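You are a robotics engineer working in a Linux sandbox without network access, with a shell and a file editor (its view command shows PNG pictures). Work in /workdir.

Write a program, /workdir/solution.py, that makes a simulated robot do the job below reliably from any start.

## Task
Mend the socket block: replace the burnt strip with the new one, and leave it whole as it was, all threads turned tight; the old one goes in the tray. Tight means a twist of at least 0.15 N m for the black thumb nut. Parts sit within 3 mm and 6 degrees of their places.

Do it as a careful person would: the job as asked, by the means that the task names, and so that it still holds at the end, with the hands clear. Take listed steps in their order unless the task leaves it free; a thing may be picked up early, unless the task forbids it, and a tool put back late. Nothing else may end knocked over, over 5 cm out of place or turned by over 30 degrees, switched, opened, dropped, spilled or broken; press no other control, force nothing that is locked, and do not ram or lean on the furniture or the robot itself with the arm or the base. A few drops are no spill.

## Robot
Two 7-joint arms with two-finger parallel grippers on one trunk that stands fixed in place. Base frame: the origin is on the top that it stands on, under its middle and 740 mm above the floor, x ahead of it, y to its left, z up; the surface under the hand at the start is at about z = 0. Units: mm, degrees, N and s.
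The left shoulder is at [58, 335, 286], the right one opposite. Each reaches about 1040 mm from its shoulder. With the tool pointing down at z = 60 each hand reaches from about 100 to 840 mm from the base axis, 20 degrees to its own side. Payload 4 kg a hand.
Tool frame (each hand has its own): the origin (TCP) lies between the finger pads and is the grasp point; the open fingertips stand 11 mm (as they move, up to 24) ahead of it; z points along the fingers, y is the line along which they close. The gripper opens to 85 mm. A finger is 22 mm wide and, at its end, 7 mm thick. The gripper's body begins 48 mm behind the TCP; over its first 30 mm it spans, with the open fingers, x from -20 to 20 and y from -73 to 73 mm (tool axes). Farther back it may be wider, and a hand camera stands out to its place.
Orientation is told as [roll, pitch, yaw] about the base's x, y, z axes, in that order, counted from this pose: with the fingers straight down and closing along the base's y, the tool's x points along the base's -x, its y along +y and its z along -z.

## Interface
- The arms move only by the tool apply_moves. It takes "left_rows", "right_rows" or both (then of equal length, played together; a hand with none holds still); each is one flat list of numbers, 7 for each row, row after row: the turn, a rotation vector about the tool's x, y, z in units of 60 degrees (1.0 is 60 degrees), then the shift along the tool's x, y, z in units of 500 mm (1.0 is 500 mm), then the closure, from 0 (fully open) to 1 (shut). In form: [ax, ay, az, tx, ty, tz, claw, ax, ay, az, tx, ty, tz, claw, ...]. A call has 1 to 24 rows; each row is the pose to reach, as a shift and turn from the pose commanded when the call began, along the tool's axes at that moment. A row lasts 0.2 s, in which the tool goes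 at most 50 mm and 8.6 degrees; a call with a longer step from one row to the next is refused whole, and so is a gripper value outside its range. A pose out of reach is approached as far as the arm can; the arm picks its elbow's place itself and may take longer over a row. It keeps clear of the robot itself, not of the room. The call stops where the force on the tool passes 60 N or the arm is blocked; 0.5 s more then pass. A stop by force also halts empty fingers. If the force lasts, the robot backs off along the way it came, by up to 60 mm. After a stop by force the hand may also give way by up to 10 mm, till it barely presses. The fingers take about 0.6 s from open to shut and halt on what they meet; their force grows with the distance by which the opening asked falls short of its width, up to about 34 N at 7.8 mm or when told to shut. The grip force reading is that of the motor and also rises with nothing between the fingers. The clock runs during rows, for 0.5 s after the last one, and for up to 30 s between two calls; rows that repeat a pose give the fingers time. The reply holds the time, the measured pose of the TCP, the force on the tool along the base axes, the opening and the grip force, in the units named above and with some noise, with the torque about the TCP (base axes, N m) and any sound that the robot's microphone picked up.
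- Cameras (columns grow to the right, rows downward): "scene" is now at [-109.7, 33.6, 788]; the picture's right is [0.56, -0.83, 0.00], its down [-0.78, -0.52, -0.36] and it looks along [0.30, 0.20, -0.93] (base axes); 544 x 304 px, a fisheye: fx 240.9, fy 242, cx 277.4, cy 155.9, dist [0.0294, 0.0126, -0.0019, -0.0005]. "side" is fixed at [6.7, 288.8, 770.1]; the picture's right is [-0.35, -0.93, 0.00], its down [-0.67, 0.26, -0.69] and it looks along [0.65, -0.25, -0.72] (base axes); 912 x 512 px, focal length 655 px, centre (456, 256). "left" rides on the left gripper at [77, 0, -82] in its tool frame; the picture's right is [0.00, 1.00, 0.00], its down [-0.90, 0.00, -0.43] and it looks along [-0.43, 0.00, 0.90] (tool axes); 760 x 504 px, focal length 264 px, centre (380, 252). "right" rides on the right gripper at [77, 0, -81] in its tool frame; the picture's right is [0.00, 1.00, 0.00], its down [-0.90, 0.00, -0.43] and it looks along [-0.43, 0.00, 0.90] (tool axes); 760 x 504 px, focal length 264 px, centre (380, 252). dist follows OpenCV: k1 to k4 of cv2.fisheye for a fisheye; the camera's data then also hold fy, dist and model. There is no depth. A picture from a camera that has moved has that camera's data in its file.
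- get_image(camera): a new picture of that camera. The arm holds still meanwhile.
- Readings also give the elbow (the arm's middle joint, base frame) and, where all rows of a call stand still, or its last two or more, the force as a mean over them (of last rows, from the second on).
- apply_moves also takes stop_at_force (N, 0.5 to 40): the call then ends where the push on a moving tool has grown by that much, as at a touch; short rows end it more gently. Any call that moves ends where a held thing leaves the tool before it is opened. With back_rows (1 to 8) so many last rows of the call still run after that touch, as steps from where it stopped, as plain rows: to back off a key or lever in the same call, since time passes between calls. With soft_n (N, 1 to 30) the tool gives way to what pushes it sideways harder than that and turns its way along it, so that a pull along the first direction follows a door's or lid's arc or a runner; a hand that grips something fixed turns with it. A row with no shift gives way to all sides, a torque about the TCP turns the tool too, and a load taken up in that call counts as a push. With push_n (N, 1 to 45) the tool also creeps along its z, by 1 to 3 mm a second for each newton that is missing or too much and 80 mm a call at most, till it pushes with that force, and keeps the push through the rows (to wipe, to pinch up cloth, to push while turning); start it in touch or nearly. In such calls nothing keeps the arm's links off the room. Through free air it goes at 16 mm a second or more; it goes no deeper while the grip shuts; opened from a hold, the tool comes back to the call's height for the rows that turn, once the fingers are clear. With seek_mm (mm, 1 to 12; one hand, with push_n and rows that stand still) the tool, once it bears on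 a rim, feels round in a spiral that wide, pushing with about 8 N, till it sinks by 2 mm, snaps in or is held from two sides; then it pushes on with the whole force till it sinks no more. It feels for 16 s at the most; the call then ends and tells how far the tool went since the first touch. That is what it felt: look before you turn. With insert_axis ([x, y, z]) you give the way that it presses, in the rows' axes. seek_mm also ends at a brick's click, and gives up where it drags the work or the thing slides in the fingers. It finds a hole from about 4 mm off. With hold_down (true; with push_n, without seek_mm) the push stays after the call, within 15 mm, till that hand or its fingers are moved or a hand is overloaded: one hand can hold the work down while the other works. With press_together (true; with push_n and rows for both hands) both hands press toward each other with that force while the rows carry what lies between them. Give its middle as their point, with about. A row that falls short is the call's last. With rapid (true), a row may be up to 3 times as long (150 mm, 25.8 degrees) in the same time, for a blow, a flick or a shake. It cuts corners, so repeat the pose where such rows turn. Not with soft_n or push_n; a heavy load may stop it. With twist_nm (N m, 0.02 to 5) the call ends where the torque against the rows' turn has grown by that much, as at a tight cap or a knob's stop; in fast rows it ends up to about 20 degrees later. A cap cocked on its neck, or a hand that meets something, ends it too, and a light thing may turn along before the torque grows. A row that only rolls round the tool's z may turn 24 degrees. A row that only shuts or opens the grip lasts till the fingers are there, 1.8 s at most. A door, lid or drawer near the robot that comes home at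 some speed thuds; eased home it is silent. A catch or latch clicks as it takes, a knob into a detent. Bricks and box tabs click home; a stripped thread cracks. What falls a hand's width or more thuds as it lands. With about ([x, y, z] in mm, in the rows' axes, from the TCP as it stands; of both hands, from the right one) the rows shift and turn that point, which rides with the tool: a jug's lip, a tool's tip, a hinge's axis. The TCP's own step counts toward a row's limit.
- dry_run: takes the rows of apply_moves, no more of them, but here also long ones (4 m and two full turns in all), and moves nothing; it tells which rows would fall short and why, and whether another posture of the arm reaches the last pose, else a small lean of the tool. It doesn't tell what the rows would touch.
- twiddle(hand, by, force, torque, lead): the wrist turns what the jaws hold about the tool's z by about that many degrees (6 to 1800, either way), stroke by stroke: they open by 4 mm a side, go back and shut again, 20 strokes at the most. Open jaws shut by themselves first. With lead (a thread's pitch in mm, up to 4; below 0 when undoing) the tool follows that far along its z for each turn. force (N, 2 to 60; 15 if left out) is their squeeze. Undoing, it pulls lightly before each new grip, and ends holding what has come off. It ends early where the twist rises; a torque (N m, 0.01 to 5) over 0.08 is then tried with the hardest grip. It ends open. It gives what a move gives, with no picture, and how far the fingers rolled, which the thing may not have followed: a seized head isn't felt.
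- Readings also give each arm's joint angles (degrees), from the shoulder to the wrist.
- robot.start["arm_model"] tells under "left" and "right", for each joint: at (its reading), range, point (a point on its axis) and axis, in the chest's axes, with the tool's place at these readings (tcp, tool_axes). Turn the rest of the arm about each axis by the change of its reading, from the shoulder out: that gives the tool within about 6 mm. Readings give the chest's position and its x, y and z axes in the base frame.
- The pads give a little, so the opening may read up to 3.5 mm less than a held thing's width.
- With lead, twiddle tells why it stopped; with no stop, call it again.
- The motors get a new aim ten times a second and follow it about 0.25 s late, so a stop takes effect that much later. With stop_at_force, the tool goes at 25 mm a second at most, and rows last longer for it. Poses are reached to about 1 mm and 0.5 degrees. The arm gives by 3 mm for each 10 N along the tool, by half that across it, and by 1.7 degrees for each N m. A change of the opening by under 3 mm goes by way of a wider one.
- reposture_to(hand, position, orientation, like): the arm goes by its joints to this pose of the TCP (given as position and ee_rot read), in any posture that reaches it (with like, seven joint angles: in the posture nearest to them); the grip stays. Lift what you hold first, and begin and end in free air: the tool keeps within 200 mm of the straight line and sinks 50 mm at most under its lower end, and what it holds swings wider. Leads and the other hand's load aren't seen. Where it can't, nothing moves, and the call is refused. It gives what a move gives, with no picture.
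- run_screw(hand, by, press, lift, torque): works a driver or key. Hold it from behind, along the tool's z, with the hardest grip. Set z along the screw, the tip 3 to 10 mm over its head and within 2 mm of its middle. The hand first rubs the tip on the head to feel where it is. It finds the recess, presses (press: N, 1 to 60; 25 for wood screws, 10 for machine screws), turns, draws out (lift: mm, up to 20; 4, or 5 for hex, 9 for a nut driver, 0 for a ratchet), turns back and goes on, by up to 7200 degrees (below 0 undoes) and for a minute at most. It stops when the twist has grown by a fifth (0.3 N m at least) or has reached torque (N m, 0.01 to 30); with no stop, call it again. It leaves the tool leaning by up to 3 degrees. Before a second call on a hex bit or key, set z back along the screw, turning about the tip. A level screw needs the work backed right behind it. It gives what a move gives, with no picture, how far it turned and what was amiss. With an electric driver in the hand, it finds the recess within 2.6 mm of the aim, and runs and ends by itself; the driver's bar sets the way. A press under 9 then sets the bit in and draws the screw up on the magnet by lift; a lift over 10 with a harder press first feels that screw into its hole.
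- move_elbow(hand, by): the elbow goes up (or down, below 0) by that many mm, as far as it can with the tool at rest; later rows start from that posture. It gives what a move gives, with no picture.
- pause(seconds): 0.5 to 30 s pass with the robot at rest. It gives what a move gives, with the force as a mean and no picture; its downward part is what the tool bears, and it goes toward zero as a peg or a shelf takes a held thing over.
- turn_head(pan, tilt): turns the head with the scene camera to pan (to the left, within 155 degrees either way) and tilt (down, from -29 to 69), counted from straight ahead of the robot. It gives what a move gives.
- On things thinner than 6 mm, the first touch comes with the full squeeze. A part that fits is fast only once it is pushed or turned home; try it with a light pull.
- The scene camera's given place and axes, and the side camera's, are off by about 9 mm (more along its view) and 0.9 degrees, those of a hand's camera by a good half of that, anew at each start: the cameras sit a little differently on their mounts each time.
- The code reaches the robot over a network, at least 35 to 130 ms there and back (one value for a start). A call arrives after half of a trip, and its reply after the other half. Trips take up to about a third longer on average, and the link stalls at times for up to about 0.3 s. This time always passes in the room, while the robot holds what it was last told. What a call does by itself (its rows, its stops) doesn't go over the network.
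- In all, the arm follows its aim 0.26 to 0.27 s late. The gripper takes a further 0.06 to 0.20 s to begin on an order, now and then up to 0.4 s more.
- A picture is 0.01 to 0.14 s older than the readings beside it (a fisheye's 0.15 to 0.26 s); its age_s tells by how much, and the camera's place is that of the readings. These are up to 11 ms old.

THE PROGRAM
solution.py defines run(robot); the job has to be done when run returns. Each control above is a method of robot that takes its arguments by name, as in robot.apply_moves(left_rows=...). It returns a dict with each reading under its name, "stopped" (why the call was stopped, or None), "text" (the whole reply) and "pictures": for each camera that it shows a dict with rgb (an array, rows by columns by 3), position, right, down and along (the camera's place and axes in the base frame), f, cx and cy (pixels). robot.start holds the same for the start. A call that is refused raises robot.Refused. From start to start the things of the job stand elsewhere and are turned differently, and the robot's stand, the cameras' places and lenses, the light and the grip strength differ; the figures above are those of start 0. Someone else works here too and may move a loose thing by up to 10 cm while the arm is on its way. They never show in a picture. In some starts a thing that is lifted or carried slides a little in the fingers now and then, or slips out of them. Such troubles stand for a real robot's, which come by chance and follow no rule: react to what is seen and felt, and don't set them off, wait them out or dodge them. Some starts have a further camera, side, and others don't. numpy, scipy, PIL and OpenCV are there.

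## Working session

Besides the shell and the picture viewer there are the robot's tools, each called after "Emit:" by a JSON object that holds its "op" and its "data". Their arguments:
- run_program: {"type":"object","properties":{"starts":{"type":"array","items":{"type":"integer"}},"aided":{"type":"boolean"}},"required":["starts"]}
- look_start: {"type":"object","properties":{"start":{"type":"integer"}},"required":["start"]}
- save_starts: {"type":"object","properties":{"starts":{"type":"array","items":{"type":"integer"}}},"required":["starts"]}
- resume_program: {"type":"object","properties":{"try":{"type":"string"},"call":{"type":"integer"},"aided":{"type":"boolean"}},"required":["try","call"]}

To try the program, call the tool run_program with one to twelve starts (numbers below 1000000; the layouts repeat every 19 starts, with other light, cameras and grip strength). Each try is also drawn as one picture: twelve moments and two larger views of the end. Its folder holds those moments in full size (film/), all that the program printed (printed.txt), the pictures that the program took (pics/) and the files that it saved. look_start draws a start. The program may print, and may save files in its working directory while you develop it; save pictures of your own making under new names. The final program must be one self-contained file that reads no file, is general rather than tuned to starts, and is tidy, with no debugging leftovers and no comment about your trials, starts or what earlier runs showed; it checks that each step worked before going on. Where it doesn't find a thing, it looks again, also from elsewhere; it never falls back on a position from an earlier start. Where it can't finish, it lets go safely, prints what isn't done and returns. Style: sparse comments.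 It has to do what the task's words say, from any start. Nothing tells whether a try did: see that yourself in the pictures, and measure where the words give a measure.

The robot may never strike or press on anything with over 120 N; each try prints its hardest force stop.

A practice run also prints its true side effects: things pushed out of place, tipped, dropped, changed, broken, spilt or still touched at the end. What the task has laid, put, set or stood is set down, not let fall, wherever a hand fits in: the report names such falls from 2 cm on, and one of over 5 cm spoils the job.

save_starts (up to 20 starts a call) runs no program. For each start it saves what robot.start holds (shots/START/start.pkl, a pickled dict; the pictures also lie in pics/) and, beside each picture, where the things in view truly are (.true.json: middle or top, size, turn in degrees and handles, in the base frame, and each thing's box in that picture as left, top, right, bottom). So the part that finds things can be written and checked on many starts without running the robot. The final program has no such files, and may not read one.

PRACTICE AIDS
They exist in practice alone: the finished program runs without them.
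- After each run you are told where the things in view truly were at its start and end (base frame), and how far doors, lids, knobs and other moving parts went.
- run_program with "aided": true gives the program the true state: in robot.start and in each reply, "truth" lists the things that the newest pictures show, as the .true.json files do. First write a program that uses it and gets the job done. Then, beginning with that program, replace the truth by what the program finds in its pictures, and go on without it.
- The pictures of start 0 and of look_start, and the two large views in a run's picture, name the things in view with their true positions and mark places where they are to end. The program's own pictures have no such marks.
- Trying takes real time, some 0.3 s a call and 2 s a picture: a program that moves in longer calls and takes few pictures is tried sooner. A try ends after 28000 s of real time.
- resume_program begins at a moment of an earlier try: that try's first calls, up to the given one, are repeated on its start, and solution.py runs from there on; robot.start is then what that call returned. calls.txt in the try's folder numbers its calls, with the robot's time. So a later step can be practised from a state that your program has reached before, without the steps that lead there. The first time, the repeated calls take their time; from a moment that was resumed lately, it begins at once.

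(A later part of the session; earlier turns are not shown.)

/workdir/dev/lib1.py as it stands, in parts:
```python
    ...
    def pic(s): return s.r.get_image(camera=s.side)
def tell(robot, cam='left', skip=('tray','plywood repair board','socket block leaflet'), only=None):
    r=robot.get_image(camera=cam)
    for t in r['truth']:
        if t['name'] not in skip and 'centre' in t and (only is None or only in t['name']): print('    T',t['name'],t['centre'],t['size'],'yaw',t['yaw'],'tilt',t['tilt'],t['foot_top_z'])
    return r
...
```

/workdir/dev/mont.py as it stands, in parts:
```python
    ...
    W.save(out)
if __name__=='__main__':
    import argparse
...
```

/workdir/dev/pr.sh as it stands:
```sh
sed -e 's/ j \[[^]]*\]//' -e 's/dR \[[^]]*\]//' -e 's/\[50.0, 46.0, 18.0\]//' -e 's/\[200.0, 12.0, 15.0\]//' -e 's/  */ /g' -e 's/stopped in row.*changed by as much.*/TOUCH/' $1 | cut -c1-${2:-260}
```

View /workdir/pics/m.png

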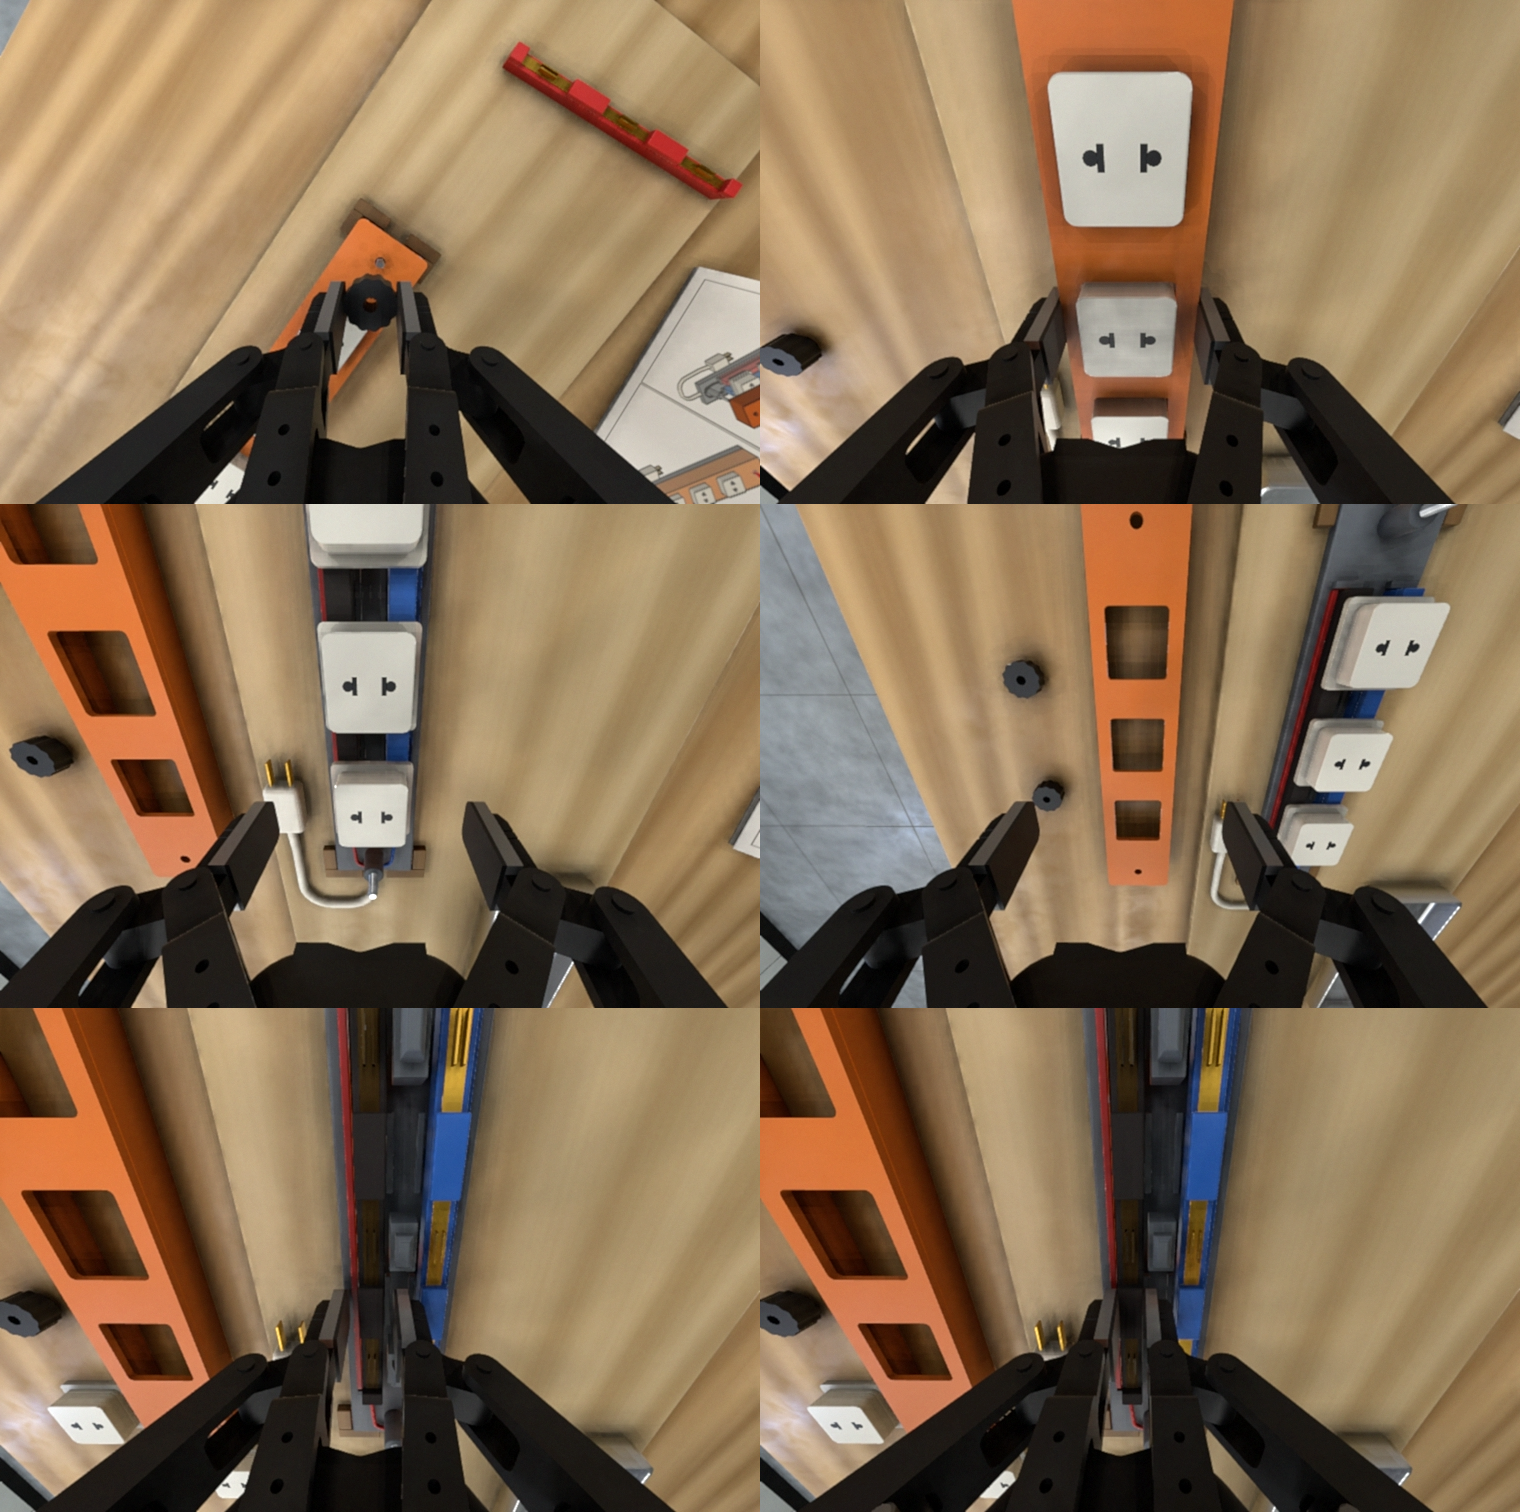

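```bash
cd /workdir && cat dev/e7.py | head -50; sh dev/pr.sh runs/008_start0/printed.txt 170 | head -24; grep -h -i -E "short" runs/*/printed.txt | head -3 | cut -c1-400; python3 - <<'E'
import pickle
st=pickle.load(open('shots/0/start.pkl','rb'))
print([k for k in st]); print({k:v for k,v in st['pictures']['scene'].items() if k!='rgb'}); print({k:v for k,v in st['pictures']['left'].items() if k!='rgb'})
E
```

```text
def run(robot):
    L,R = Arm(robot,'left'),Arm(robot,'right')
    spots=[(430,200),(430,270),(510,290)]
    for x,sp in zip((585,655,725),spots):
        lean=12 if x>700 else 0
        L.go(*nutpose((x,69.7),0,lean,80),claw=.3)
        L.exact(*nutpose((x,69.7),0,lean,46.5 if lean else 45),step=20); L.grip(1); L.pic()
        for k in range(3): L.by([0,0,4],step=2,hold=2)
        L.by([0,0,40],step=10,hold=3); tell(robot,only='outlet')
        if x==585:
            R.posture([470,-60,75],tool(60,60)); R.pic(); R.posture([330,-280,430],tool(180,0))
        L.go(*nutpose(sp,0,lean,90)); L.go(*nutpose(sp,0,lean,25)); L.by([0,0,-20],stop_at_force=3,step=5); L.grip(.3); L.by([0,0,80]); tell(robot,only='outlet')
    L.go([655,70,130],tool(0,0),claw=0); tell(robot); L.go([600,70,60]); L.pic(); L.go([520,70,75]); L.pic(); L.go([700,70,70],tool(0,20)); L.pic()
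    L.go([655,70,60],tool(-90,0)); L.pic();L.go([655,70,60],tool(90,0)); L.pic()
go [585. 69.7 100. ] | t 347.9 pos [586. 70.6 97.4] F [ 0.7 -0.1 -0.7] [0.0, 0.0, 0.01] w 59.3 0.0 
exact1 [585. 69.7 65. ] | t 349.8 pos [585.2 69.8 65.3] F [-0.1 -0.7 -0.2] [0.0, 0.0, -0.01] w 59.3 0.1 
grip 1.00 [585.2 70.4 66.9] | t 351.1 pos [585. 69.8 65.2] F [ 0.7 0.4 -0.1] M [-0.02, 0.0, 0.0] w 37.9 33.5 
go [585.2 70.4 70.9] | t 352.6 pos [584.4 70.5 69.4] F [ 0.3 -0.5 -0.8] M [-0.01, 0.03, 0.0] w 37.9 33.3 heard=pop
go [585.2 70.4 74.9] | t 354.8 pos [584.5 70.8 72.9] F [-0.1 0.1 -1.4] M [0.01, 0.09, 0.02] w 37.9 33.8 
go [585.2 70.4 78.9] | t 356.2 pos [585.2 70.9 77.5] F [ 0.2 0.2 -1.2] M [-0.02, 0.09, 0.0] w 37.9 33.6 
go [585.2 70.4 118.9] | t 358.2 pos [584.9 72.2 117.4] F [ 0.1 0.1 -0.8] M [0.0, 0.11, 0.0] w 37.9 33.7 
 T white outlet [724.0, 70.0, 43.0] yaw 180.0 tilt 0 [34.0, 52.0]
 T white outlet [654.0, 70.0, 43.0] yaw 180.0 tilt 0 [34.0, 52.0]
 T white outlet [584.0, 72.0, 95.0] yaw 180.0 tilt 0 [86.0, 104.0]
posture [470. -60. 75.] [-24.6 66.5 -44.5 136.4 24.1 -41.5 50.4] True | t 363.0 pos [ 500. -249.2 198.5] F [ 0.6 -0.1 0.2] [-0.02, -0.02, 0.04] w 85.1 0.1 stopped (right 
posture [ 330. -280. 430.] [-29.4 -5.4 -34.3 88. -3. 96.5 174.9] True | t 366.6 pos [ 330.2 -279.9 429.8] F [-0.2 0.9 0.1] [0.03, -0.02, -0.02] w 85.1 0.0 
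go [430. 200. 110.] | t 369.0 pos [428. 203.3 110.8] F [ 0.3 0.3 -2.3] [-0.01, 0.06, -0.03] w 37.9 33.5 
go [430. 200. 45.] | t 370.0 pos [431.4 202. 46.7] F [ 0.9 -0.9 2.9] [-0.11, 0.0, 0.0] w 37.9 32.7 
go [430. 200. 25.] | t 371.0 pos [431.1 202.1 46.7] F [-0.7 0.5 0.4] [-0.03, 0.03, 0.01] w 37.9 34.3 TOUCH
grip 0.30 [431.1 202.1 46.7] | t 372.2 pos [430.3 201.7 46.7] F [0. 0.1 0.1] M [0.01, 0.04, -0.03] w 60.2 0.0 
go [431.1 202.1 126.7] | t 373.2 pos [430.7 202.6 126.8] F [ 0.5 -0.4 0.3] [-0.02, -0.01, 0.02] w 60.2 0.0 
 T white outlet [724.0, 70.0, 43.0] yaw 180.0 tilt 0 [34.0, 52.0]
 T white outlet [654.0, 70.0, 43.0] yaw 180.0 tilt 0 [34.0, 52.0]
 T white outlet [430.0, 203.0, 9.0] yaw 177.0 tilt 0 [0.0, 18.0]
go [655. 69.7 100. ] | t 375.2 pos [655.9 69.2 100.3] F [-0.3 0.8 -0.3] [-0.01, -0.01, 0.0] w 60.2 0.1 
exact2 [655. 69.7 65. ] | t 379.6 pos [654.3 70. 65.2] F [-0.2 0.1 -0.3] [-0.01, -0.02, -0.01] w 60.2 0.1 
grip 1.00 [656.1 69.1 66.5] | t 380.9 pos [654.5 70. 65.4] F [-0.1 -0.1 0.3] M [0.0, 0.0, 0.02] w 38.0 34.0 
go [656.1 69.1 70.5] | t 382.4 pos [655.5 70.5 68.3] F [-0.6 0.1 0. ] M [-0.02, -0.01, -0.01] w 38.0 33.9 heard=pop
{'stopped': None, 'text': 'left hand would fall short: row 1 (row 1: joint 4 at its end (1 is at the shoulder); short by 177.0 mm and 0.0 degrees; no clear posture reaches the last pose from here)', 'left hand would fall short': 'row 1 (row 1: joint 4 at its end (1 is at the shoulder); short by 177.0 mm and 0.0 degrees; no clear posture reaches the last pose from here)', 'truth': [{'name': 'new st
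left [1000, -22, 20] 0 left hand would fall short: row 1 (row 1: joint 4 at its end (1 is at the shoulder); short by 313.0 mm and 0.0 degrees; no clear posture reaches the last pose from here)
right [1000, -22, 20] 0 right hand would fall short: row 1 (row 1: joint 4 at its end (1 is at the shoulder); short by 322.0 mm and 0.0 degrees; no clear posture reaches the last pose from here)
['stopped', 'text', 't', 'left_position', 'left_ee_rot', 'left_wrist_force', 'left_wrist_torque', 'left_gripper_width', 'left_finger_force', 'left_joint angles', 'left_elbow', 'right_position', 'right_ee_rot', 'right_wrist_force', 'right_wrist_torque', 'right_gripper_width', 'right_finger_force', 'right_joint angles', 'right_elbow', 'chest position', 'chest axes', 'head pan, tilt', 'pictures', 'arm_model']
{'position': array([-109.7,   33.6,  788. ]), 'right': array([ 0.5551, -0.8318,  0.    ]), 'down': array([-0.7752, -0.5174, -0.3624]), 'along': array([ 0.3014,  0.2012, -0.932 ]), 'f': 240.9, 'cx': 277.4, 'cy': 155.9, 'fy': 242.0, 'dist': array([ 0.0294,  0.0126, -0.0019, -0.0005]), 'model': 'fisheye', 'age_s': 0.223}
{'position': array([405.4, 252.3, 356.2]), 'right': array([-5.e-04,  1.e+00,  1.e-04]), 'down': array([9.035e-01, 4.000e-04, 4.285e-01]), 'along': array([ 4.285e-01,  4.000e-04, -9.035e-01]), 'f': 264.5, 'cx': 380.0, 'cy': 252.0, 'age_s': 0.036}
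```

```bash
cd /workdir && cat dev/e6.py | head -40; sh dev/pr.sh runs/007_start0/printed.txt 170 | head -30; sed -n 1,5p runs/012_start0/calls.txt | cut -c1-300
```

```text
def run(robot):
    L,R = Arm(robot,'left'),Arm(robot,'right')
    L.go(*nutpose((700,290),0,20,90)); L.go(*nutpose((700,290),0,20,16)); L.by([0,0,-15],stop_at_force=3,step=5); L.grip(.55); L.by([0,0,80]); L.pic()
    c=np.array([523.5,69.5]); az=-30; lean=0; z=48.5
    L.posture(*nutpose(c,az-160,lean,100))
    L.exact(*nutpose(c,az-160,lean,z),step=20); L.pic()
    for k in range(9):
        zz=z+min(k*320/360,6.5)
        L.grip(1)
        w=stroke(L,c,az-160,az+160,lean,zz,0,23)
        L.play(w+[w[-1]]*2); L.show('stroke %d %s'%(k,w[-1][0]))
        L.by([0,0,320/360],tag='')
        if k>5:
            L.by([0,0,3],hold=3,tag='pull')
            if L.force[2]>-1.5: break
            L.by([0,0,-3])
        L.grip(0.55)
        w=stroke(L,c,az+160,az-160,lean,zz+320/360,0,23)
        L.play(w); L.show('back %s'%w[-1][0])
    L.by([0,0,40]); tell(robot,only='nut')
    L.go(*nutpose((600,290),0,0,90)); L.go(*nutpose((600,290),0,0,16)); L.by([0,0,-15],stop_at_force=3,step=5); L.grip(.55); L.by([0,0,80]); L.pic()
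    L.posture([654.5,69.5,120],tool(0,0)); L.claw=0.1
    L.exact([654.5,69.5,47],tool(0,0),step=20); L.pic(); L.grip(1); L.pic()
    for k in range(4): L.by([0,0,5],step=2.5,hold=2)
    L.by([0,0,50],step=10,hold=3); tell(robot); robot.get_image(camera='side')
    L.go([654.5,210,120]); L.go([654.5,210,40]); L.by([0,0,-20],stop_at_force=3,step=5); L.grip(0); L.by([0,0,90]); L.pic()
    L.go([655,70,130]); tell(robot); L.go([600,70,80]); L.pic(); L.go([520,70,80]); L.pic(); L.go([700,70,80],tool(0,15)); L.pic()
    L.go([655,70,90],tool(-90,0)); L.pic()
go [693.2 290. 108.8] | t 193.1 pos [697.1 291.8 107.2] F [-0.1 -0.4 -0.3] [-0.03, 0.0, 0.0] w 24.5 34.3 
go [693.2 290. 34.8] | t 194.1 pos [694.8 292.5 33. ] F [0.4 1. 0.7] [-0.01, 0.02, 0.02] w 24.5 33.7 
go [693.2 290. 19.8] | t 195.4 pos [695.1 291.3 27.4] F [-0.9 0.1 -0.1] [-0.03, 0.0, 0.01] w 24.5 33.7 TOUCH
grip 0.55 [695.1 291.3 27.4] | t 196.6 pos [694.7 292.3 27.7] F [-0.2 0.1 -0.1] M [0.01, -0.02, -0.02] w 38.5 0.0 
go [695.1 291.3 107.4] | t 197.7 pos [692.9 292.6 109.4] F [ 0. -0.3 -1. ] [0.04, 0.0, 0.0] w 38.5 0.0 
posture [523.5 69.5 120. ] [ 7.4 47.1 -40. 83. 32.3 61.7 136.2] True | t 204.8 pos [523.3 68.8 119.6] F [-0.1 -0.7 -0.2] [-0.03, 0.0, -0.01] w 38.5 0.0 
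exact2 [523.5 69.5 68.5] | t 208.5 pos [524.2 69.8 68.8] F [0.6 0.4 1. ] [-0.01, 0.02, -0.01] w 38.5 0.1 
grip 1.00 [525.1 69.4 68.7] | t 209.8 pos [524.1 69.7 68.8] F [-0.1 -0. 0. ] M [-0.01, 0.02, -0.01] w 25.6 33.8 
stroke 0 [523.5 69.5 68.5] | t 215.5 pos [523.6 69.6 69.8] F [0.9 0.8 2.5] M [-0.02, 0.01, 0.01] w 25.6 33.8 
grip 0.55 [523.5 69.5 69.4] | t 218.2 pos [523. 69. 69.8] F [0.6 0.4 0.3] M [-0.01, 0.02, 0.0] w 38.7 0.1 
back [523.5 69.5 69.4] | t 223.3 pos [523.8 68.5 70.4] F [0.1 0. 0.3] [0.0, 0.02, -0.03] w 38.7 0.0 
grip 1.00 [523.5 69.5 69.4] | t 224.3 pos [524. 69. 70.3] F [0.3 1.2 1.4] M [0.04, -0.03, 0.01] w 23.8 33.6 
stroke 1 [523.5 69.5 69.4] | t 229.7 pos [523.6 69.2 70.9] F [-0.1 0.8 3.6] M [0.0, 0.13, -0.03] w 23.8 34.6 
grip 0.55 [523.5 69.5 70.3] | t 232.0 pos [523. 68.2 69.8] F [0.9 0.8 0.9] M [0.0, 0.01, 0.02] w 37.9 0.1 
back [523.5 69.5 70.3] | t 237.0 pos [523.9 69.3 70.8] F [-0.8 0.6 -0.3] [-0.02, -0.03, -0.03] w 37.9 0.0 
grip 1.00 [523.5 69.5 70.3] | t 238.1 pos [523.7 69.6 70.3] F [0.2 0.3 0.1] M [0.01, -0.04, 0.05] w 23.9 33.6 
stroke 2 [523.5 69.5 70.3] | t 243.6 pos [524. 68.8 71.1] F [-0.7 0.2 0.2] M [0.06, -0.04, 0.0] w 23.9 33.4 
grip 0.55 [523.5 69.5 71.2] | t 245.5 pos [523.6 69.7 71.1] F [ 0.4 -0.1 -0.3] M [-0.01, -0.03, 0.01] w 37.9 0.2 
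back [523.5 69.5 71.2] | t 250.7 pos [524.2 68.9 71.9] F [ 0.2 -0.3 -0.2] [-0.02, -0.02, -0.01] w 37.9 0.0 
grip 1.00 [523.5 69.5 71.2] | t 251.9 pos [524. 69. 71.5] F [-0. 0.3 0.2] M [0.05, 0.0, 0.03] w 24.0 33.4 
stroke 3 [523.5 69.5 71.2] | t 257.4 pos [523.7 69.4 72.6] F [-0.2 0.9 2.7] M [0.08, 0.02, 0.0] w 24.0 34.0 
grip 0.55 [523.5 69.5 72.1] | t 259.2 pos [522.9 69.5 72.5] F [ 0.6 -0.5 -0. ] M [0.0, -0.02, 0.02] w 38.2 0.1 
back [523.5 69.5 72.1] | t 264.3 pos [523.7 69.4 73.2] F [-0.3 -0.5 0.1] [-0.01, 0.01, 0.0] w 38.2 0.0 
grip 1.00 [523.5 69.5 72.1] | t 265.3 pos [522.8 69.3 72.5] F [-0.4 0.9 0.5] M [0.05, -0.03, 0.01] w 24.6 34.1 
stroke 4 [523.5 69.5 72.1] | t 270.8 pos [523. 69.3 73.4] F [-2.7 3.3 4.3] M [0.02, 0.03, -0.02] w 24.1 33.9 
grip 0.55 [523.5 69.5 72.9] | t 273.1 pos [523. 69.2 73.4] F [0.1 0.4 0. ] M [0.01, 0.02, 0.0] w 38.2 0.0 
back [523.5 69.5 72.9] | t 278.2 pos [524. 69.3 73. ] F [ 0.5 0.1 -0.5] [-0.04, -0.08, 0.0] w 38.2 0.1 
grip 1.00 [523.5 69.5 72.9] | t 279.3 pos [523.8 69.2 72.7] F [ 0.1 0. -0.1] M [-0.01, -0.01, 0.01] w 24.7 34.2 
stroke 5 [523.5 69.5 72.9] | t 284.7 pos [523.8 69.4 73.5] F [1.4 1. 1.7] M [0.05, -0.01, -0.03] w 24.1 33.4 
grip 0.55 [523.5 69.5 73.8] | t 286.6 pos [522.9 69.8 74.4] F [ 0.7 0.3 -0. ] M [-0.01, -0.01, 0.01] w 38.0 0.1 
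1 1.8 s apply_moves
2 10.3 s reposture_to
3 10.4 s get_image
4 11.8 s apply_moves
5 12.7 s apply_moves
```

```bash
mkdir -p /workdir/src && cd /workdir && cat > src/a_core.py <<'E'
"""Mends the socket block: swaps its burnt strip for the new one and closes it up again.

Lengths are in mm, angles in degrees. A part's frame has its origin under its middle and x along it.
"""
from itertools import product

import cv2
import numpy as np
from scipy.spatial import ConvexHull
from scipy.spatial.transform import Rotation

AHEAD, ACROSS, UP = np.eye(3)
LEVEL = np.diag([-1., 1., -1.])


class Setback(Exception):
    """A step did not work, but may be tried again."""


class Stuck(Exception):
    """The job cannot go on."""


# ---------------------------------------------------------------- geometry

def spin(vector):
    return Rotation.from_rotvec(vector, degrees=True).as_matrix()


def rotvec(R):
    return Rotation.from_matrix(R).as_rotvec(degrees=True)


def norm(vector):
    return np.linalg.norm(vector, axis=-1)


def wrap(angle, period=360):
    return (angle + period / 2) % period - period / 2


def bearing(vector):
    return np.degrees(np.arctan2(vector[1], vector[0]))


def angle_about(axis, a, b):
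    return np.degrees(np.arctan2(np.cross(a, b) @ axis, a @ b - (a @ axis) * (b @ axis)))


class Pose:
    def __init__(self, p, R=np.eye(3)):
        self.p, self.R = np.array(p, float), R

    def __matmul__(self, other):
        return Pose(self.at(other.p), self.R @ other.R)

    def at(self, points):
        return np.asarray(points, float) @ self.R.T + self.p

    def local(self, points):
        return (np.asarray(points, float) - self.p) @ self.R

    def inverse(self):
        return Pose(-self.p @ self.R, self.R.T)

    def moved(self, shift):
        return Pose(self.p + shift, self.R)

    def turned(self, angle, about=None):
        about, R = self.p if about is None else about, spin(UP * angle)
        return Pose(about + R @ (self.p - about), R @ self.R)

    @property
    def heading(self):
        return bearing(self.R[:, 1]) - 90


def flat(point, heading=0.):
    return Pose(point, spin(UP * heading))


def tool(heading, lean=0., roll=0.):
    """Fingers down and leaning out toward the heading; without roll the camera is on top."""
    return spin(UP * heading) @ spin(-ACROSS * lean) @ np.diag([1., -1., -1.]) @ spin(UP * roll)


def between(a, b, step=40., angle=8.):
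    turn = rotvec(b.R @ a.R.T)
    n = max(1, int(np.ceil(max(norm(b.p - a.p) / step, norm(turn) / angle))))
    return [Pose(a.p + (b.p - a.p) * k / n, spin(turn * k / n) @ a.R) for k in range(1, n + 1)]


def box(length, width, top, bottom=0.):
    return np.array(list(product((-length / 2, length / 2), (-width / 2, width / 2), (bottom, top))))


class Solid:
    """A convex obstacle. Moving things are lists of balls: x, y, z, radius."""

    def __init__(self, corners, margin=1.5):
        self.planes, self.margin = ConvexHull(corners).equations, margin

    def gap(self, balls):
        outside = (balls[:, :3] @ self.planes[:, :3].T + self.planes[:, 3]).max(1)
        return (outside - balls[:, 3]).min() - self.margin


def placed(pose, balls):
    return np.c_[pose.at(balls[:, :3]), balls[:, 3]]


def apart(a, b):
    return (norm(a[:, None, :3] - b[None, :, :3]) - a[:, None, 3] - b[None, :, 3]).min()


# ---------------------------------------------------------------- the arms

def tip_ahead(width):
    return np.interp(width, (30, 46, 58, 85), (24, 22, 19.6, 11))


def hand_balls(width):
    tip, half = tip_ahead(width), width / 2
    balls = [(0, 0, -100, 40), (0, 0, -140, 46), (77, 0, -95, 28)]
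    for side in (-1, 1):
        balls += [(x, side * (half + 3.5), tip - back, 4) for x in (-7, 0, 7) for back in (4, 12, 20, 28, 36)]
        balls += [(x, side * (half + 10), tip - 50, 11) for x in (-5, 5)]
        balls += [(0, side * (half / 2 + 27), -45, 17), (0, side * (46 + half / 4), -65, 20),
                  (0, side * 35, -90, 26), (55, side * 25, -150, 26)]
    return np.array(balls, float)


def pinch(point, heading, lean, clear, width, roll=0.):
    """The tool pose whose fingertips close over the point and keep that far above it."""
    R = tool(heading, lean, roll)
    rise = clear + 11 * np.sin(np.radians(lean)) + 4 * np.cos(np.radians(lean))
    return Pose(point + UP * rise - R[:, 2] * (tip_ahead(width) - 4), R)


class Chain:
    """The kinematics of one arm."""

    def __init__(self, start, side):
        model = start['arm_model'][side]
        chest = Pose(start['chest position'], np.array(start['chest axes']).T)
        self.at, self.range = np.array(model['at']), np.array(model['range'])
        self.points = chest.at(model['point'])
        self.axes = np.array(model['axis']) @ chest.R.T
        self.axes /= norm(self.axes)[:, None]
        self.tcp = chest @ Pose(model['tcp'], Rotation.from_matrix(np.array(model['tool_axes']).T).as_matrix())
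        self.shoulder = self.points[1]
        self.upper, self.fore, self.hand = norm(np.diff([*self.points[[1, 3, 5]], self.tcp.p], axis=0))

    def forward(self, q):
        turns = spin(self.axes * (q - self.at)[:, None])
        R, shift = np.eye(3), np.zeros(3)
        joints, axes = np.empty((7, 3)), np.empty((7, 3))
        for i in range(7):
            joints[i], axes[i] = R @ self.points[i] + shift, R @ self.axes[i]
            R = R @ turns[i]
            shift = joints[i] - R @ self.points[i]
        return Pose(shift, R) @ self.tcp, joints, axes

    def allowed(self, q):
        return q[3] > 10 and np.all(q > self.range[:, 0] + 4) and np.all(q < self.range[:, 1] - 4)

    def wrist(self, pose):
        return pose.p - pose.R[:, 2] * self.hand - self.shoulder

    def reaches(self, pose):
        return 262 < norm(self.wrist(pose)) < self.upper + self.fore - 4

    def azimuth(self, point):
        return bearing(point - self.shoulder)

    def solve(self, pose, swivel=0.):
        """Joint angles for the pose with the third joint at the swivel, or None."""
        if not self.reaches(pose):
            return None
        wrist, a, b = self.wrist(pose), self.upper, self.fore
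        d = norm(wrist)
        q = np.zeros(7)
        q[:4] = (bearing(wrist) * self.axes[0, 2],
                 np.degrees(np.arccos(wrist[2] / d) - np.arccos((a * a + d * d - b * b) / (2 * a * d))),
                 swivel, np.degrees(np.arccos((d * d - a * a - b * b) / (2 * a * b))))
        for _ in range(12):
            straight, joints, axes = self.forward(q)
            miss = wrist + self.shoulder - joints[5]
            if norm(miss) < .5:
                break
            slope = np.cross(axes[:2], joints[5] - joints[:2]).T
            slope = np.c_[slope, np.cross(axes[3], joints[5] - joints[3])]
            q[[0, 1, 3]] += np.degrees(np.linalg.lstsq(slope, miss, rcond=None)[0]).clip(-20, 20)
        else:
            return None
        found = []
        hinge = np.cross(straight.R[:, 2], pose.R[:, 2]) + 1e-9 * axes[5]
        for sign in (1, -1):
            bent = q.copy()
            bent[4] = angle_about(axes[4], axes[5], sign * hinge)
            bent[5] = sign * angle_about(hinge / norm(hinge), straight.R[:, 2], pose.R[:, 2])
            unrolled, _, last = self.forward(bent)
            bent[6] = angle_about(last[6], unrolled.R[:, 0], pose.R[:, 0])
            if self.allowed(bent):
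                found.append(bent)
        return min(found, key=lambda q: abs(q[4]), default=None)

    def trace(self, q, way):
        """The postures that the arm takes along these rows, or None where it can't follow them."""
        postures = []
        for pose in way:
            before = q
            for _ in range(15):
                now, joints, axes = self.forward(q)
                miss = np.r_[(pose.p - now.p) / 1000, np.radians(rotvec(pose.R @ now.R.T))]
                if np.abs(miss).max() < 2e-4:
                    break
                J = np.vstack([np.cross(axes, now.p - joints).T / 1000, axes.T])
                step = np.degrees(J.T @ np.linalg.solve(J @ J.T + 1e-6 * np.eye(6), miss))
                q = q + step * min(1, 10 / np.abs(step).max())
            else:
                return None
            if not self.allowed(q) or np.abs(q - before).max() > 35:
                return None
            postures.append(q)
        return postures

    def balls(self, q, width):
        pose, joints, _ = self.forward(q)
        links = [np.linspace((*joints[0], 50), (*joints[1], 56), 3),
                 np.linspace((*joints[1], 56), (*joints[3], 60), 10),
                 np.linspace((*joints[3], 60), (*joints[5], 54), 8),
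                 np.linspace((*joints[5], 58), (*pose.at([0, 0, -175]), 46), 4)]
        return np.vstack([*links, placed(pose, hand_balls(width))])


class Arm(Chain):
    def __init__(self, rig, side):
        super().__init__(rig.robot.start, side)
        self.rig, self.side = rig, side
        self.read(rig.robot.start)
        self.aim = self.pose
        self.opening = 0. if self.squeeze > 10 else min(self.width, 85.)

    def read(self, reply):
        def value(name):
            return reply[f'{self.side}_{name}']
        R = Rotation.from_euler('xyz', value('ee_rot'), degrees=True).as_matrix() @ LEVEL
        self.pose, self.q = Pose(value('position'), R), np.array(value('joint angles'))
        self.width, self.squeeze = value('gripper_width'), value('finger_force')
        self.force = np.array(reply.get(f'{self.side}_mean force', value('wrist_force')))
        self.torque = np.array(value('wrist_torque'))

    def play(self, way, **options):
        """Runs the poses as rows. True if the touch or twist that was asked for ended them."""
        for first in range(0, len(way), 24):
            rows = []
            for pose in way[first:first + 24]:
                step = self.aim.inverse() @ pose
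                rows += [*rotvec(step.R) / 60, *step.p / 500, 1 - self.opening / 85]
            stopped = self.rig.call('apply_moves', **{f'{self.side}_rows': [float(v) for v in rows]}, **options)
            self.aim = self.pose if stopped else pose
            if stopped and (not options or any(word in stopped for word in ('limit', 'blocked', 'left the tool'))):
                raise Setback(stopped.split(';')[0])
            if stopped:
                return True
            if norm(self.pose.p - pose.p) > 15 or norm(rotvec(self.pose.R.T @ pose.R)) > 5:
                self.aim = self.pose
                raise Setback(f'the {self.side} arm fell short')
        return False

    def go(self, pose, step=40., rest=0, **options):
        return self.play(between(self.aim, pose, step) + [pose] * rest, **options)

    def shift(self, by, step=40., rest=0, **options):
        return self.go(self.aim.moved(by), step, rest, **options)

    def corrected(self, pose):
        """The aim that brings the tool to this pose if the arm keeps its present offset."""
        return Pose(pose.p + (self.aim.p - self.pose.p).clip(-4, 4), self.aim.R @ self.pose.R.T @ pose.R)

    def settle(self, pose, within=.6, step=20.):
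        self.go(pose, step)
        for _ in range(4):
            if norm(self.pose.p - pose.p) < within:
                break
            self.go(self.corrected(pose))

    def grip(self, opening):
        self.opening = opening
        self.play([self.aim])

    def swing(self, q):
        pose = self.forward(q)[0]
        orientation = Rotation.from_matrix(pose.R @ LEVEL).as_euler('xyz', degrees=True)
        stopped = self.rig.call('reposture_to', hand=self.side, position=pose.p.tolist(),
                                orientation=orientation.tolist(), like=q.tolist())
        self.aim = pose
        if stopped or norm(self.pose.p - pose.p) > 15:
            self.aim = self.pose
            raise Setback(stopped or f'the {self.side} arm fell short')


class Rig:
    def __init__(self, robot):
        self.robot, self.heard = robot, ''
        self.arms = [Arm(self, side) for side in ('left', 'right')]

    def call(self, name, **arguments):
        try:
            reply = getattr(self.robot, name)(**arguments)
        except self.robot.Refused as refusal:
            raise Setback(f'{name} was refused: {refusal}')
        for arm in self.arms:
            arm.read(reply)
        self.heard += str(reply.get('heard', ''))
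        return reply['stopped']

    def other(self, arm):
        return self.arms[arm is self.arms[0]]

E
cat > dev/t_core.py <<'E'
import pickle,time,types
exec(open('src/a_core.py').read())
st=pickle.load(open('shots/0/start.pkl','rb'))
np.set_printoptions(precision=1,suppress=True,linewidth=200)
rig=Rig(types.SimpleNamespace(start=st))
L,R=rig.arms
print(L.upper,L.fore,L.hand)
for A,p,Rm,sw in ((L,[655,70,60],tool(0),0),(L,[786,70,70],tool(-20,20),0),(L,[600,0,30],tool(10,60),20),(R,[570,70,75],tool(0,35,180),0),(R,[570,70,75],tool(15,35,180),-20),(R,[960,-190,25],tool(0,50),0)):
    t=time.time(); P=Pose(p,Rm); q=A.solve(P,sw); dt=time.time()-t
    f=A.forward(q)[0]; print(q,f.p-P.p,rotvec(f.R.T@Rm),'%.1f ms'%(dt*1e3), A.forward(q)[1][3])
t=time.time(); qs=L.trace(L.solve(Pose([655,70,60],tool(0))),between(Pose([655,70,60],tool(0)),Pose([455,270,60],tool(40)))); print(qs[-1],time.time()-t)
E
python3 dev/t_core.py
```

```text
420.85419090226486 314.44449430702394 309.500032310176
[ 23.5  59.5   0.   54.8  -0.   65.7 -23.5] [-0.2 -0.1 -0. ] [-0.  0. -0.] 1.4 ms [394.9 190.2 499.2]
[19.5 62.7  0.  49.4 -0.2 47.9  0.6] [-0.2 -0.1 -0. ] [-0.  0.  0.] 1.2 ms [414.2 209.8 479.1]
[ 66.8  63.3  20.  101.  -80.3 -38.2  15.1] [ 0.1 -0.3  0.3] [-0. -0. -0.] 1.4 ms [213.9 -14.3 472.9]
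[50.2 48.3  0.  90.8 59.5 30.7 80. ] [-0.3 -0.1 -0.2] [ 0. -0.  0.] 1.1 ms [265.4 -92.3 565.9]
[ 33.7  47.9 -20.   96.9  85.1  30.4  76.8] [-0.3 -0.3 -0.2] [ 0. -0.  0.] 2.4 ms [ 321.9 -162.7  569.7]
[ 11.8  76.1   0.   45.   44.2  13.  -51.1] [-0.1  0.2 -0.1] [-0.  0.  0.] 0.9 ms [ 461.1 -251.5  386.7]
[ 14.2  33.6   8.  114.6  -8.3  32.3 -40.4] 0.008371353149414062
```

```bash
cd /workdir && cat > src/b_parts.py <<'E'
# ---------------------------------------------------------------- the things

class Kind:
    """A sort of part: its size, and where and how wide the fingers take it."""

    def __init__(self, name, size, held, opening, clear, grips=(0,), period=180):
        self.name, self.size, self.period = name, size, period
        self.held, self.opening, self.clear, self.grips = held, opening, clear, grips
        length, width, height = size
        along, across = (np.linspace(4 - d / 2, d / 2 - 4, int(d // 14) + 2) for d in (length, width))
        self.balls = np.array([(x, y, z, 4) for x in along for y in across for z in (4, height - 4)])


NUT = Kind('thumb nut', (26, 26, 15), held=25, opening=40, clear=2, period=15)
COVER = Kind('cover', (300, 58, 24), held=58, opening=78, clear=9)
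OUTLET = Kind('outlet', (50, 46, 18), held=38, opening=56, clear=8.5)
NEW = Kind('new strip', (200, 12, 15), held=12, opening=30, clear=7.5, grips=(-35, 35))
BURNT = Kind('burnt strip', (200, 12, 15), held=12, opening=22, clear=7.5, grips=(-35, 35))

# Places in the block's frame, whose origin is on the table.
OUTLETS, STUDS, CHANNEL = (70, 0, -70), (131, -131), 14
BOARD_TOP, BASE_TOP, OUTLET_FOOT, COVER_TOP, OUTLET_TOP, STUD_TOP = 10, 18, 34, 42, 52, 54
BOARD = np.array([(-410, -200), (410, 80)])
TRAY, TRAY_FLOOR = (240, 85, 22), 4
LEAFLET = np.array([(x, y, z) for x in (-210, 210) for y, z in ((96, 0), (-96, 0), (-39, 265))], float)
PITCH, THREAD = 1., 6.
TIGHT = .25


class Part:
    def __init__(self, kind, home, pose):
        self.kind, self.home, self.pose, self.spot = kind, flat(home), pose, None

    def solid(self, pose=None):
        return Solid((pose or self.pose).at(box(*self.kind.size)))


def board_inset(block, points):
    """How far inside the repair board's edge the points lie."""
    local = block.local(points)[..., :2]
    return np.minimum(local - BOARD[0], BOARD[1] - local).min(-1)

E
cat > src/c_truth.py <<'E'
import pickle, time
np.set_printoptions(precision=1, suppress=True, linewidth=220)
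LOG = []
NAMES = {'thumb nut': 'thumb nut', 'cover': 'block cover', 'outlet': 'white outlet', 'new strip': 'new strip', 'burnt strip': 'burnt strip'}
def tpose(t, hint=None):
    h = t['size'][2]
    yaw = t['yaw'] if hint is None else hint + wrap(t['yaw'] - hint, 180)
    return flat([t['centre'][0], t['centre'][1], (t['foot_top_z'][0] + t['foot_top_z'][1]) / 2 - h / 2], yaw)
class Eyes:
    def __init__(self, rig): self.rig = rig; self.seen = {}
    def shoot(self, arm, tag=''):
        r = self.rig.robot.get_image(camera=arm.side)
        things = [t for t in r['truth'] if 'centre' in t]
        LOG.append(dict(tag=tag, cam=arm.side, truth=things, arms={a.side: (a.pose.p, a.pose.R, a.q, a.width) for a in self.rig.arms}))
        pickle.dump(LOG, open('log.pkl', 'wb'))
        return things
    def named(self, shots, name): return [t for s in shots for t in s if name in t['name']]
    def rough_block(self):
        t = [t for t in self.rig.robot.start['truth'] if 'block cover' in t['name'] and 'centre' in t][0]
        p = tpose(t, bearing(t['centre'])); p.p[2] = 0; return p
    def calibrate(self, shots, block):
        p = tpose(self.named(shots, 'block cover')[0], block.heading); p.p[2] = 0; return p
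    def base(self, shot, block):
        o = self.named([shot], 'blue')
        if not o: return block
        p = tpose(o[0], block.heading); p = p.moved(p.R[:, 1] * 14); p.p[2] = 0; return p
    def leaflet(self, shots, block):
        t = self.named(shots, 'block leaflet')[0]; p = tpose(t, block.heading); p.p[2] = 0; return p
    def tray(self, shots, block):
        t = self.named(shots, 'tray')[0]; p = tpose(t, block.heading); p.p[2] = 10; return p
    def find(self, kind, shots, near, radius, block, others=()):
        c = [tpose(t, near.heading) for t in self.named(shots, NAMES[kind.name])]
        c = [p for p in c if norm((p.p - near.p)[:2]) < radius and all(norm(p.p - o.p) > 12 for o in others)]
        return min(c, key=lambda p: norm(p.p - near.p), default=None)
    def bare(self, shots, block):
        def free(points):
            l = block.local(points)
            return (l[..., 1] < 330) & (l[..., 1] > -240)
        return free

E
cat > src/d_job.py <<'E'
# ---------------------------------------------------------------- the job

class Job:
    def __init__(self, robot):
        self.rig = Rig(robot)
        self.eyes = Eyes(self.rig)
        self.solids = {'table': Solid(box(6000, 6000, 0, -100), 0)}
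        self.parts, self.load, self.held, self.wall = [], None, None, None
        self.worker, self.helper = self.rig.arms

    # ---- moving about

    def obstacles(self, without=()):
        return ([solid for name, solid in self.solids.items() if name not in without]
                + [part.solid() for part in self.parts if part not in without and part is not self.load])

    def gap(self, arm, q, solids, load=None):
        balls = arm.balls(q, arm.opening if load is None else arm.width)
        if load is not None:
            balls = np.vstack([balls, placed(arm.forward(q)[0], load)])
        other = self.rig.other(arm)
        gaps = [solid.gap(balls) for solid in solids] + [apart(balls, other.balls(other.q, other.width)) - 8]
        return min(gaps + [self.wall.gap(balls)] if arm is self.helper and self.wall else gaps)

    def passes(self, arm, postures, solids, load=None, margin=6.):
        if postures is None:
            return False
        margin = min(margin, self.gap(arm, postures[0], solids, load) - 1) if load is None else margin
        return all(self.gap(arm, q, solids, load) >= margin for q in postures)

    def posture(self, arm, pose, solids=None, margin=0.):
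        solids = self.obstacles() if solids is None else solids
        for swivel in (0, -20, 20, -40, 40):
            q = arm.solve(pose, swivel)
            if q is not None and self.gap(arm, q, solids) >= margin:
                return q
        return None

    def travel(self, arm, pose, goal=None):
        """Takes the empty hand to a pose in free air: in straight lines if it can, else by its joints."""
        solids = self.obstacles()
        goal = self.posture(arm, pose, solids) if goal is None else goal
        if goal is None:
            raise Setback(f'the {arm.side} arm has no room for a pose')

        def raised(start, height):
            return start.moved(UP * max(0, height - start.p[2]))
        for stops in ([pose], [raised(arm.aim, 120), raised(pose, 120), pose]):
            way = [step for a, b in zip([arm.aim] + stops, stops) for step in between(a, b, 15, 6)]
            postures = arm.trace(arm.q, [arm.aim] + way)
            if postures and np.abs(postures[-1] - goal).max() < 40 and self.passes(arm, postures, solids):
                for stop in stops:
                    if norm(stop.p - arm.aim.p) > 1 or stop is pose:
                        arm.go(stop)
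                return
        up, down = (self.posture(arm, self.drawn_back(arm, end), solids) for end in (arm.pose, pose))
        rest = self.resting(arm, goal)
        for stops in ([], [down], [up], [up, down], [rest], [rest, down], [up, rest], [up, rest, down]):
            if any(q is None for q in stops):
                continue
            legs = zip([arm.q] + stops, stops + [goal])
            path = [q for a, b in legs for q in np.linspace(a, b, 2 + int(np.abs(b - a).max() / 2))]
            if self.passes(arm, path, solids, margin=15):
                for q in stops + [goal]:
                    arm.swing(q)
                return
        raise Setback(f'the {arm.side} arm has no clear way')

    @staticmethod
    def drawn_back(arm, pose):
        inward = arm.wrist(pose) * (1, 1, 0)
        return pose.moved(UP * 130 - inward / norm(inward) * np.clip(norm(inward) - 640, 0, 70))

    def resting(self, arm, q):
        """A folded posture, high up and turned a little inward of the block's line."""
        inward = -np.sign(self.block.local(arm.shoulder)[1] - self.block.local(self.rig.other(arm).shoulder)[1])
        return np.array([(self.block.heading + 12 * inward) * arm.axes[0, 2], 4, 0, 70, 0, 106, np.clip(q[6], -140, 140)])

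    def rest(self, arm):
        q = self.resting(arm, arm.q)
        if np.abs(arm.q - q).max() > 3:
            self.travel(arm, arm.forward(q)[0], q)

    def back_off(self, arm, by=45.):
        for way in (UP * by, UP * by * .7 - arm.aim.R[:, 2] * by, -arm.aim.R[:, 2] * by):
            if arm.trace(arm.q, between(arm.aim, arm.aim.moved(way), 10)):
                break
        arm.shift(way, 20)

    # ---- looking

    def view(self, point, distance, heading=None, leans=(0, 17, 35, 50, 65), tag=''):
        """Takes the worker's camera to where it sees the point clear of the fingers."""
        arm = self.worker
        if arm.opening < 85:
            arm.grip(85.)
        azimuth = arm.azimuth(point)
        headings = [azimuth, azimuth - 30, azimuth + 30] if heading is None else [heading, azimuth]
        for back, heading, lean in product((distance, distance + 70), headings, leans):
            R = tool(heading, lean)
            ray = R @ spin(-ACROSS * (17 if distance < 200 else 24)) @ UP
            pose = Pose(point - ray * back - R @ (77, 0, -82), R)
            q = self.posture(arm, pose, margin=15)
            if q is not None:
                self.travel(arm, pose, q)
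                return self.eyes.shoot(arm, tag)
        raise Setback('there is no place to look from')

    def survey(self):
        self.block = self.eyes.rough_block()
        self.worker, self.helper = sorted(self.rig.arms, key=lambda arm: norm(arm.shoulder - self.block.p))
        outer = self.block.local(self.helper.shoulder)[1]
        self.wall = Solid(self.block.at(box(6000, 200, 2000) + ACROSS * (outer + np.sign(outer) * 175)), 0)
        self.solids['unseen'] = Solid(self.block.at(box(900, 900, 80)))
        self.helper.shift(UP * max(0, 400 - self.helper.pose.p[2]))
        self.rest(self.helper)
        shots = []
        for place, heading, lean in (((-150, 40, 260), 0, 20), ((20, 30, 230), -10, 35), ((-10, 0, 120), 0, 20),
                                     ((0, 20, 110), -80, 0), ((-20, 0, 110), 0, 0), ((0, -20, 110), 80, 0)):
            self.travel(self.worker, self.block @ Pose(place, tool(heading, lean)))
            shots.append(self.eyes.shoot(self.worker, 'survey'))
        self.block = self.eyes.calibrate(shots, self.block)
        del self.solids['unseen']
        self.furnish()
        self.solids['leaflet'] = Solid(self.eyes.leaflet(shots, self.block).at(LEAFLET), 8)
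        self.note_tray(self.eyes.tray(shots, self.block))
        self.bare = self.eyes.bare(shots, self.block)

        def part(kind, u, v, z):
            return Part(kind, (u, v, z), self.block @ flat((u, v, z)))
        self.nuts = [part(NUT, u, 0, COVER_TOP) for u in STUDS]
        self.outlets = [part(OUTLET, u, 0, OUTLET_FOOT) for u in OUTLETS]
        self.cover = part(COVER, 0, 0, BASE_TOP)
        self.burnt, self.new = (part(kind, 0, CHANNEL, BASE_TOP) for kind in (BURNT, NEW))
        self.new.pose = self.eyes.find(NEW, shots, self.block, 700, self.block)
        self.parts = [*self.nuts, *self.outlets, self.cover, self.burnt, self.new]

    def furnish(self):
        def solid(corners, u=0., v=0.):
            return Solid(self.block.at(corners + (u, v, 0)))
        self.solids.update(board=Solid(self.block.at(box(*(BOARD[1] - BOARD[0]), BOARD_TOP) + (*BOARD.mean(0), 0)), 0),
                           cleats=solid(box(320, 76, 16)), base=solid(box(300, 56, 37)),
                           cord=solid(box(150, 90, 28), -135, 35))
        self.solids.update({f'stud {u}': solid(box(18, 18, STUD_TOP), u) for u in STUDS})

    def note_tray(self, pose):
        self.tray, self.solids['tray'] = pose, Solid(pose.at(box(*TRAY)))

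    def locate(self, part):
        kind = part.kind
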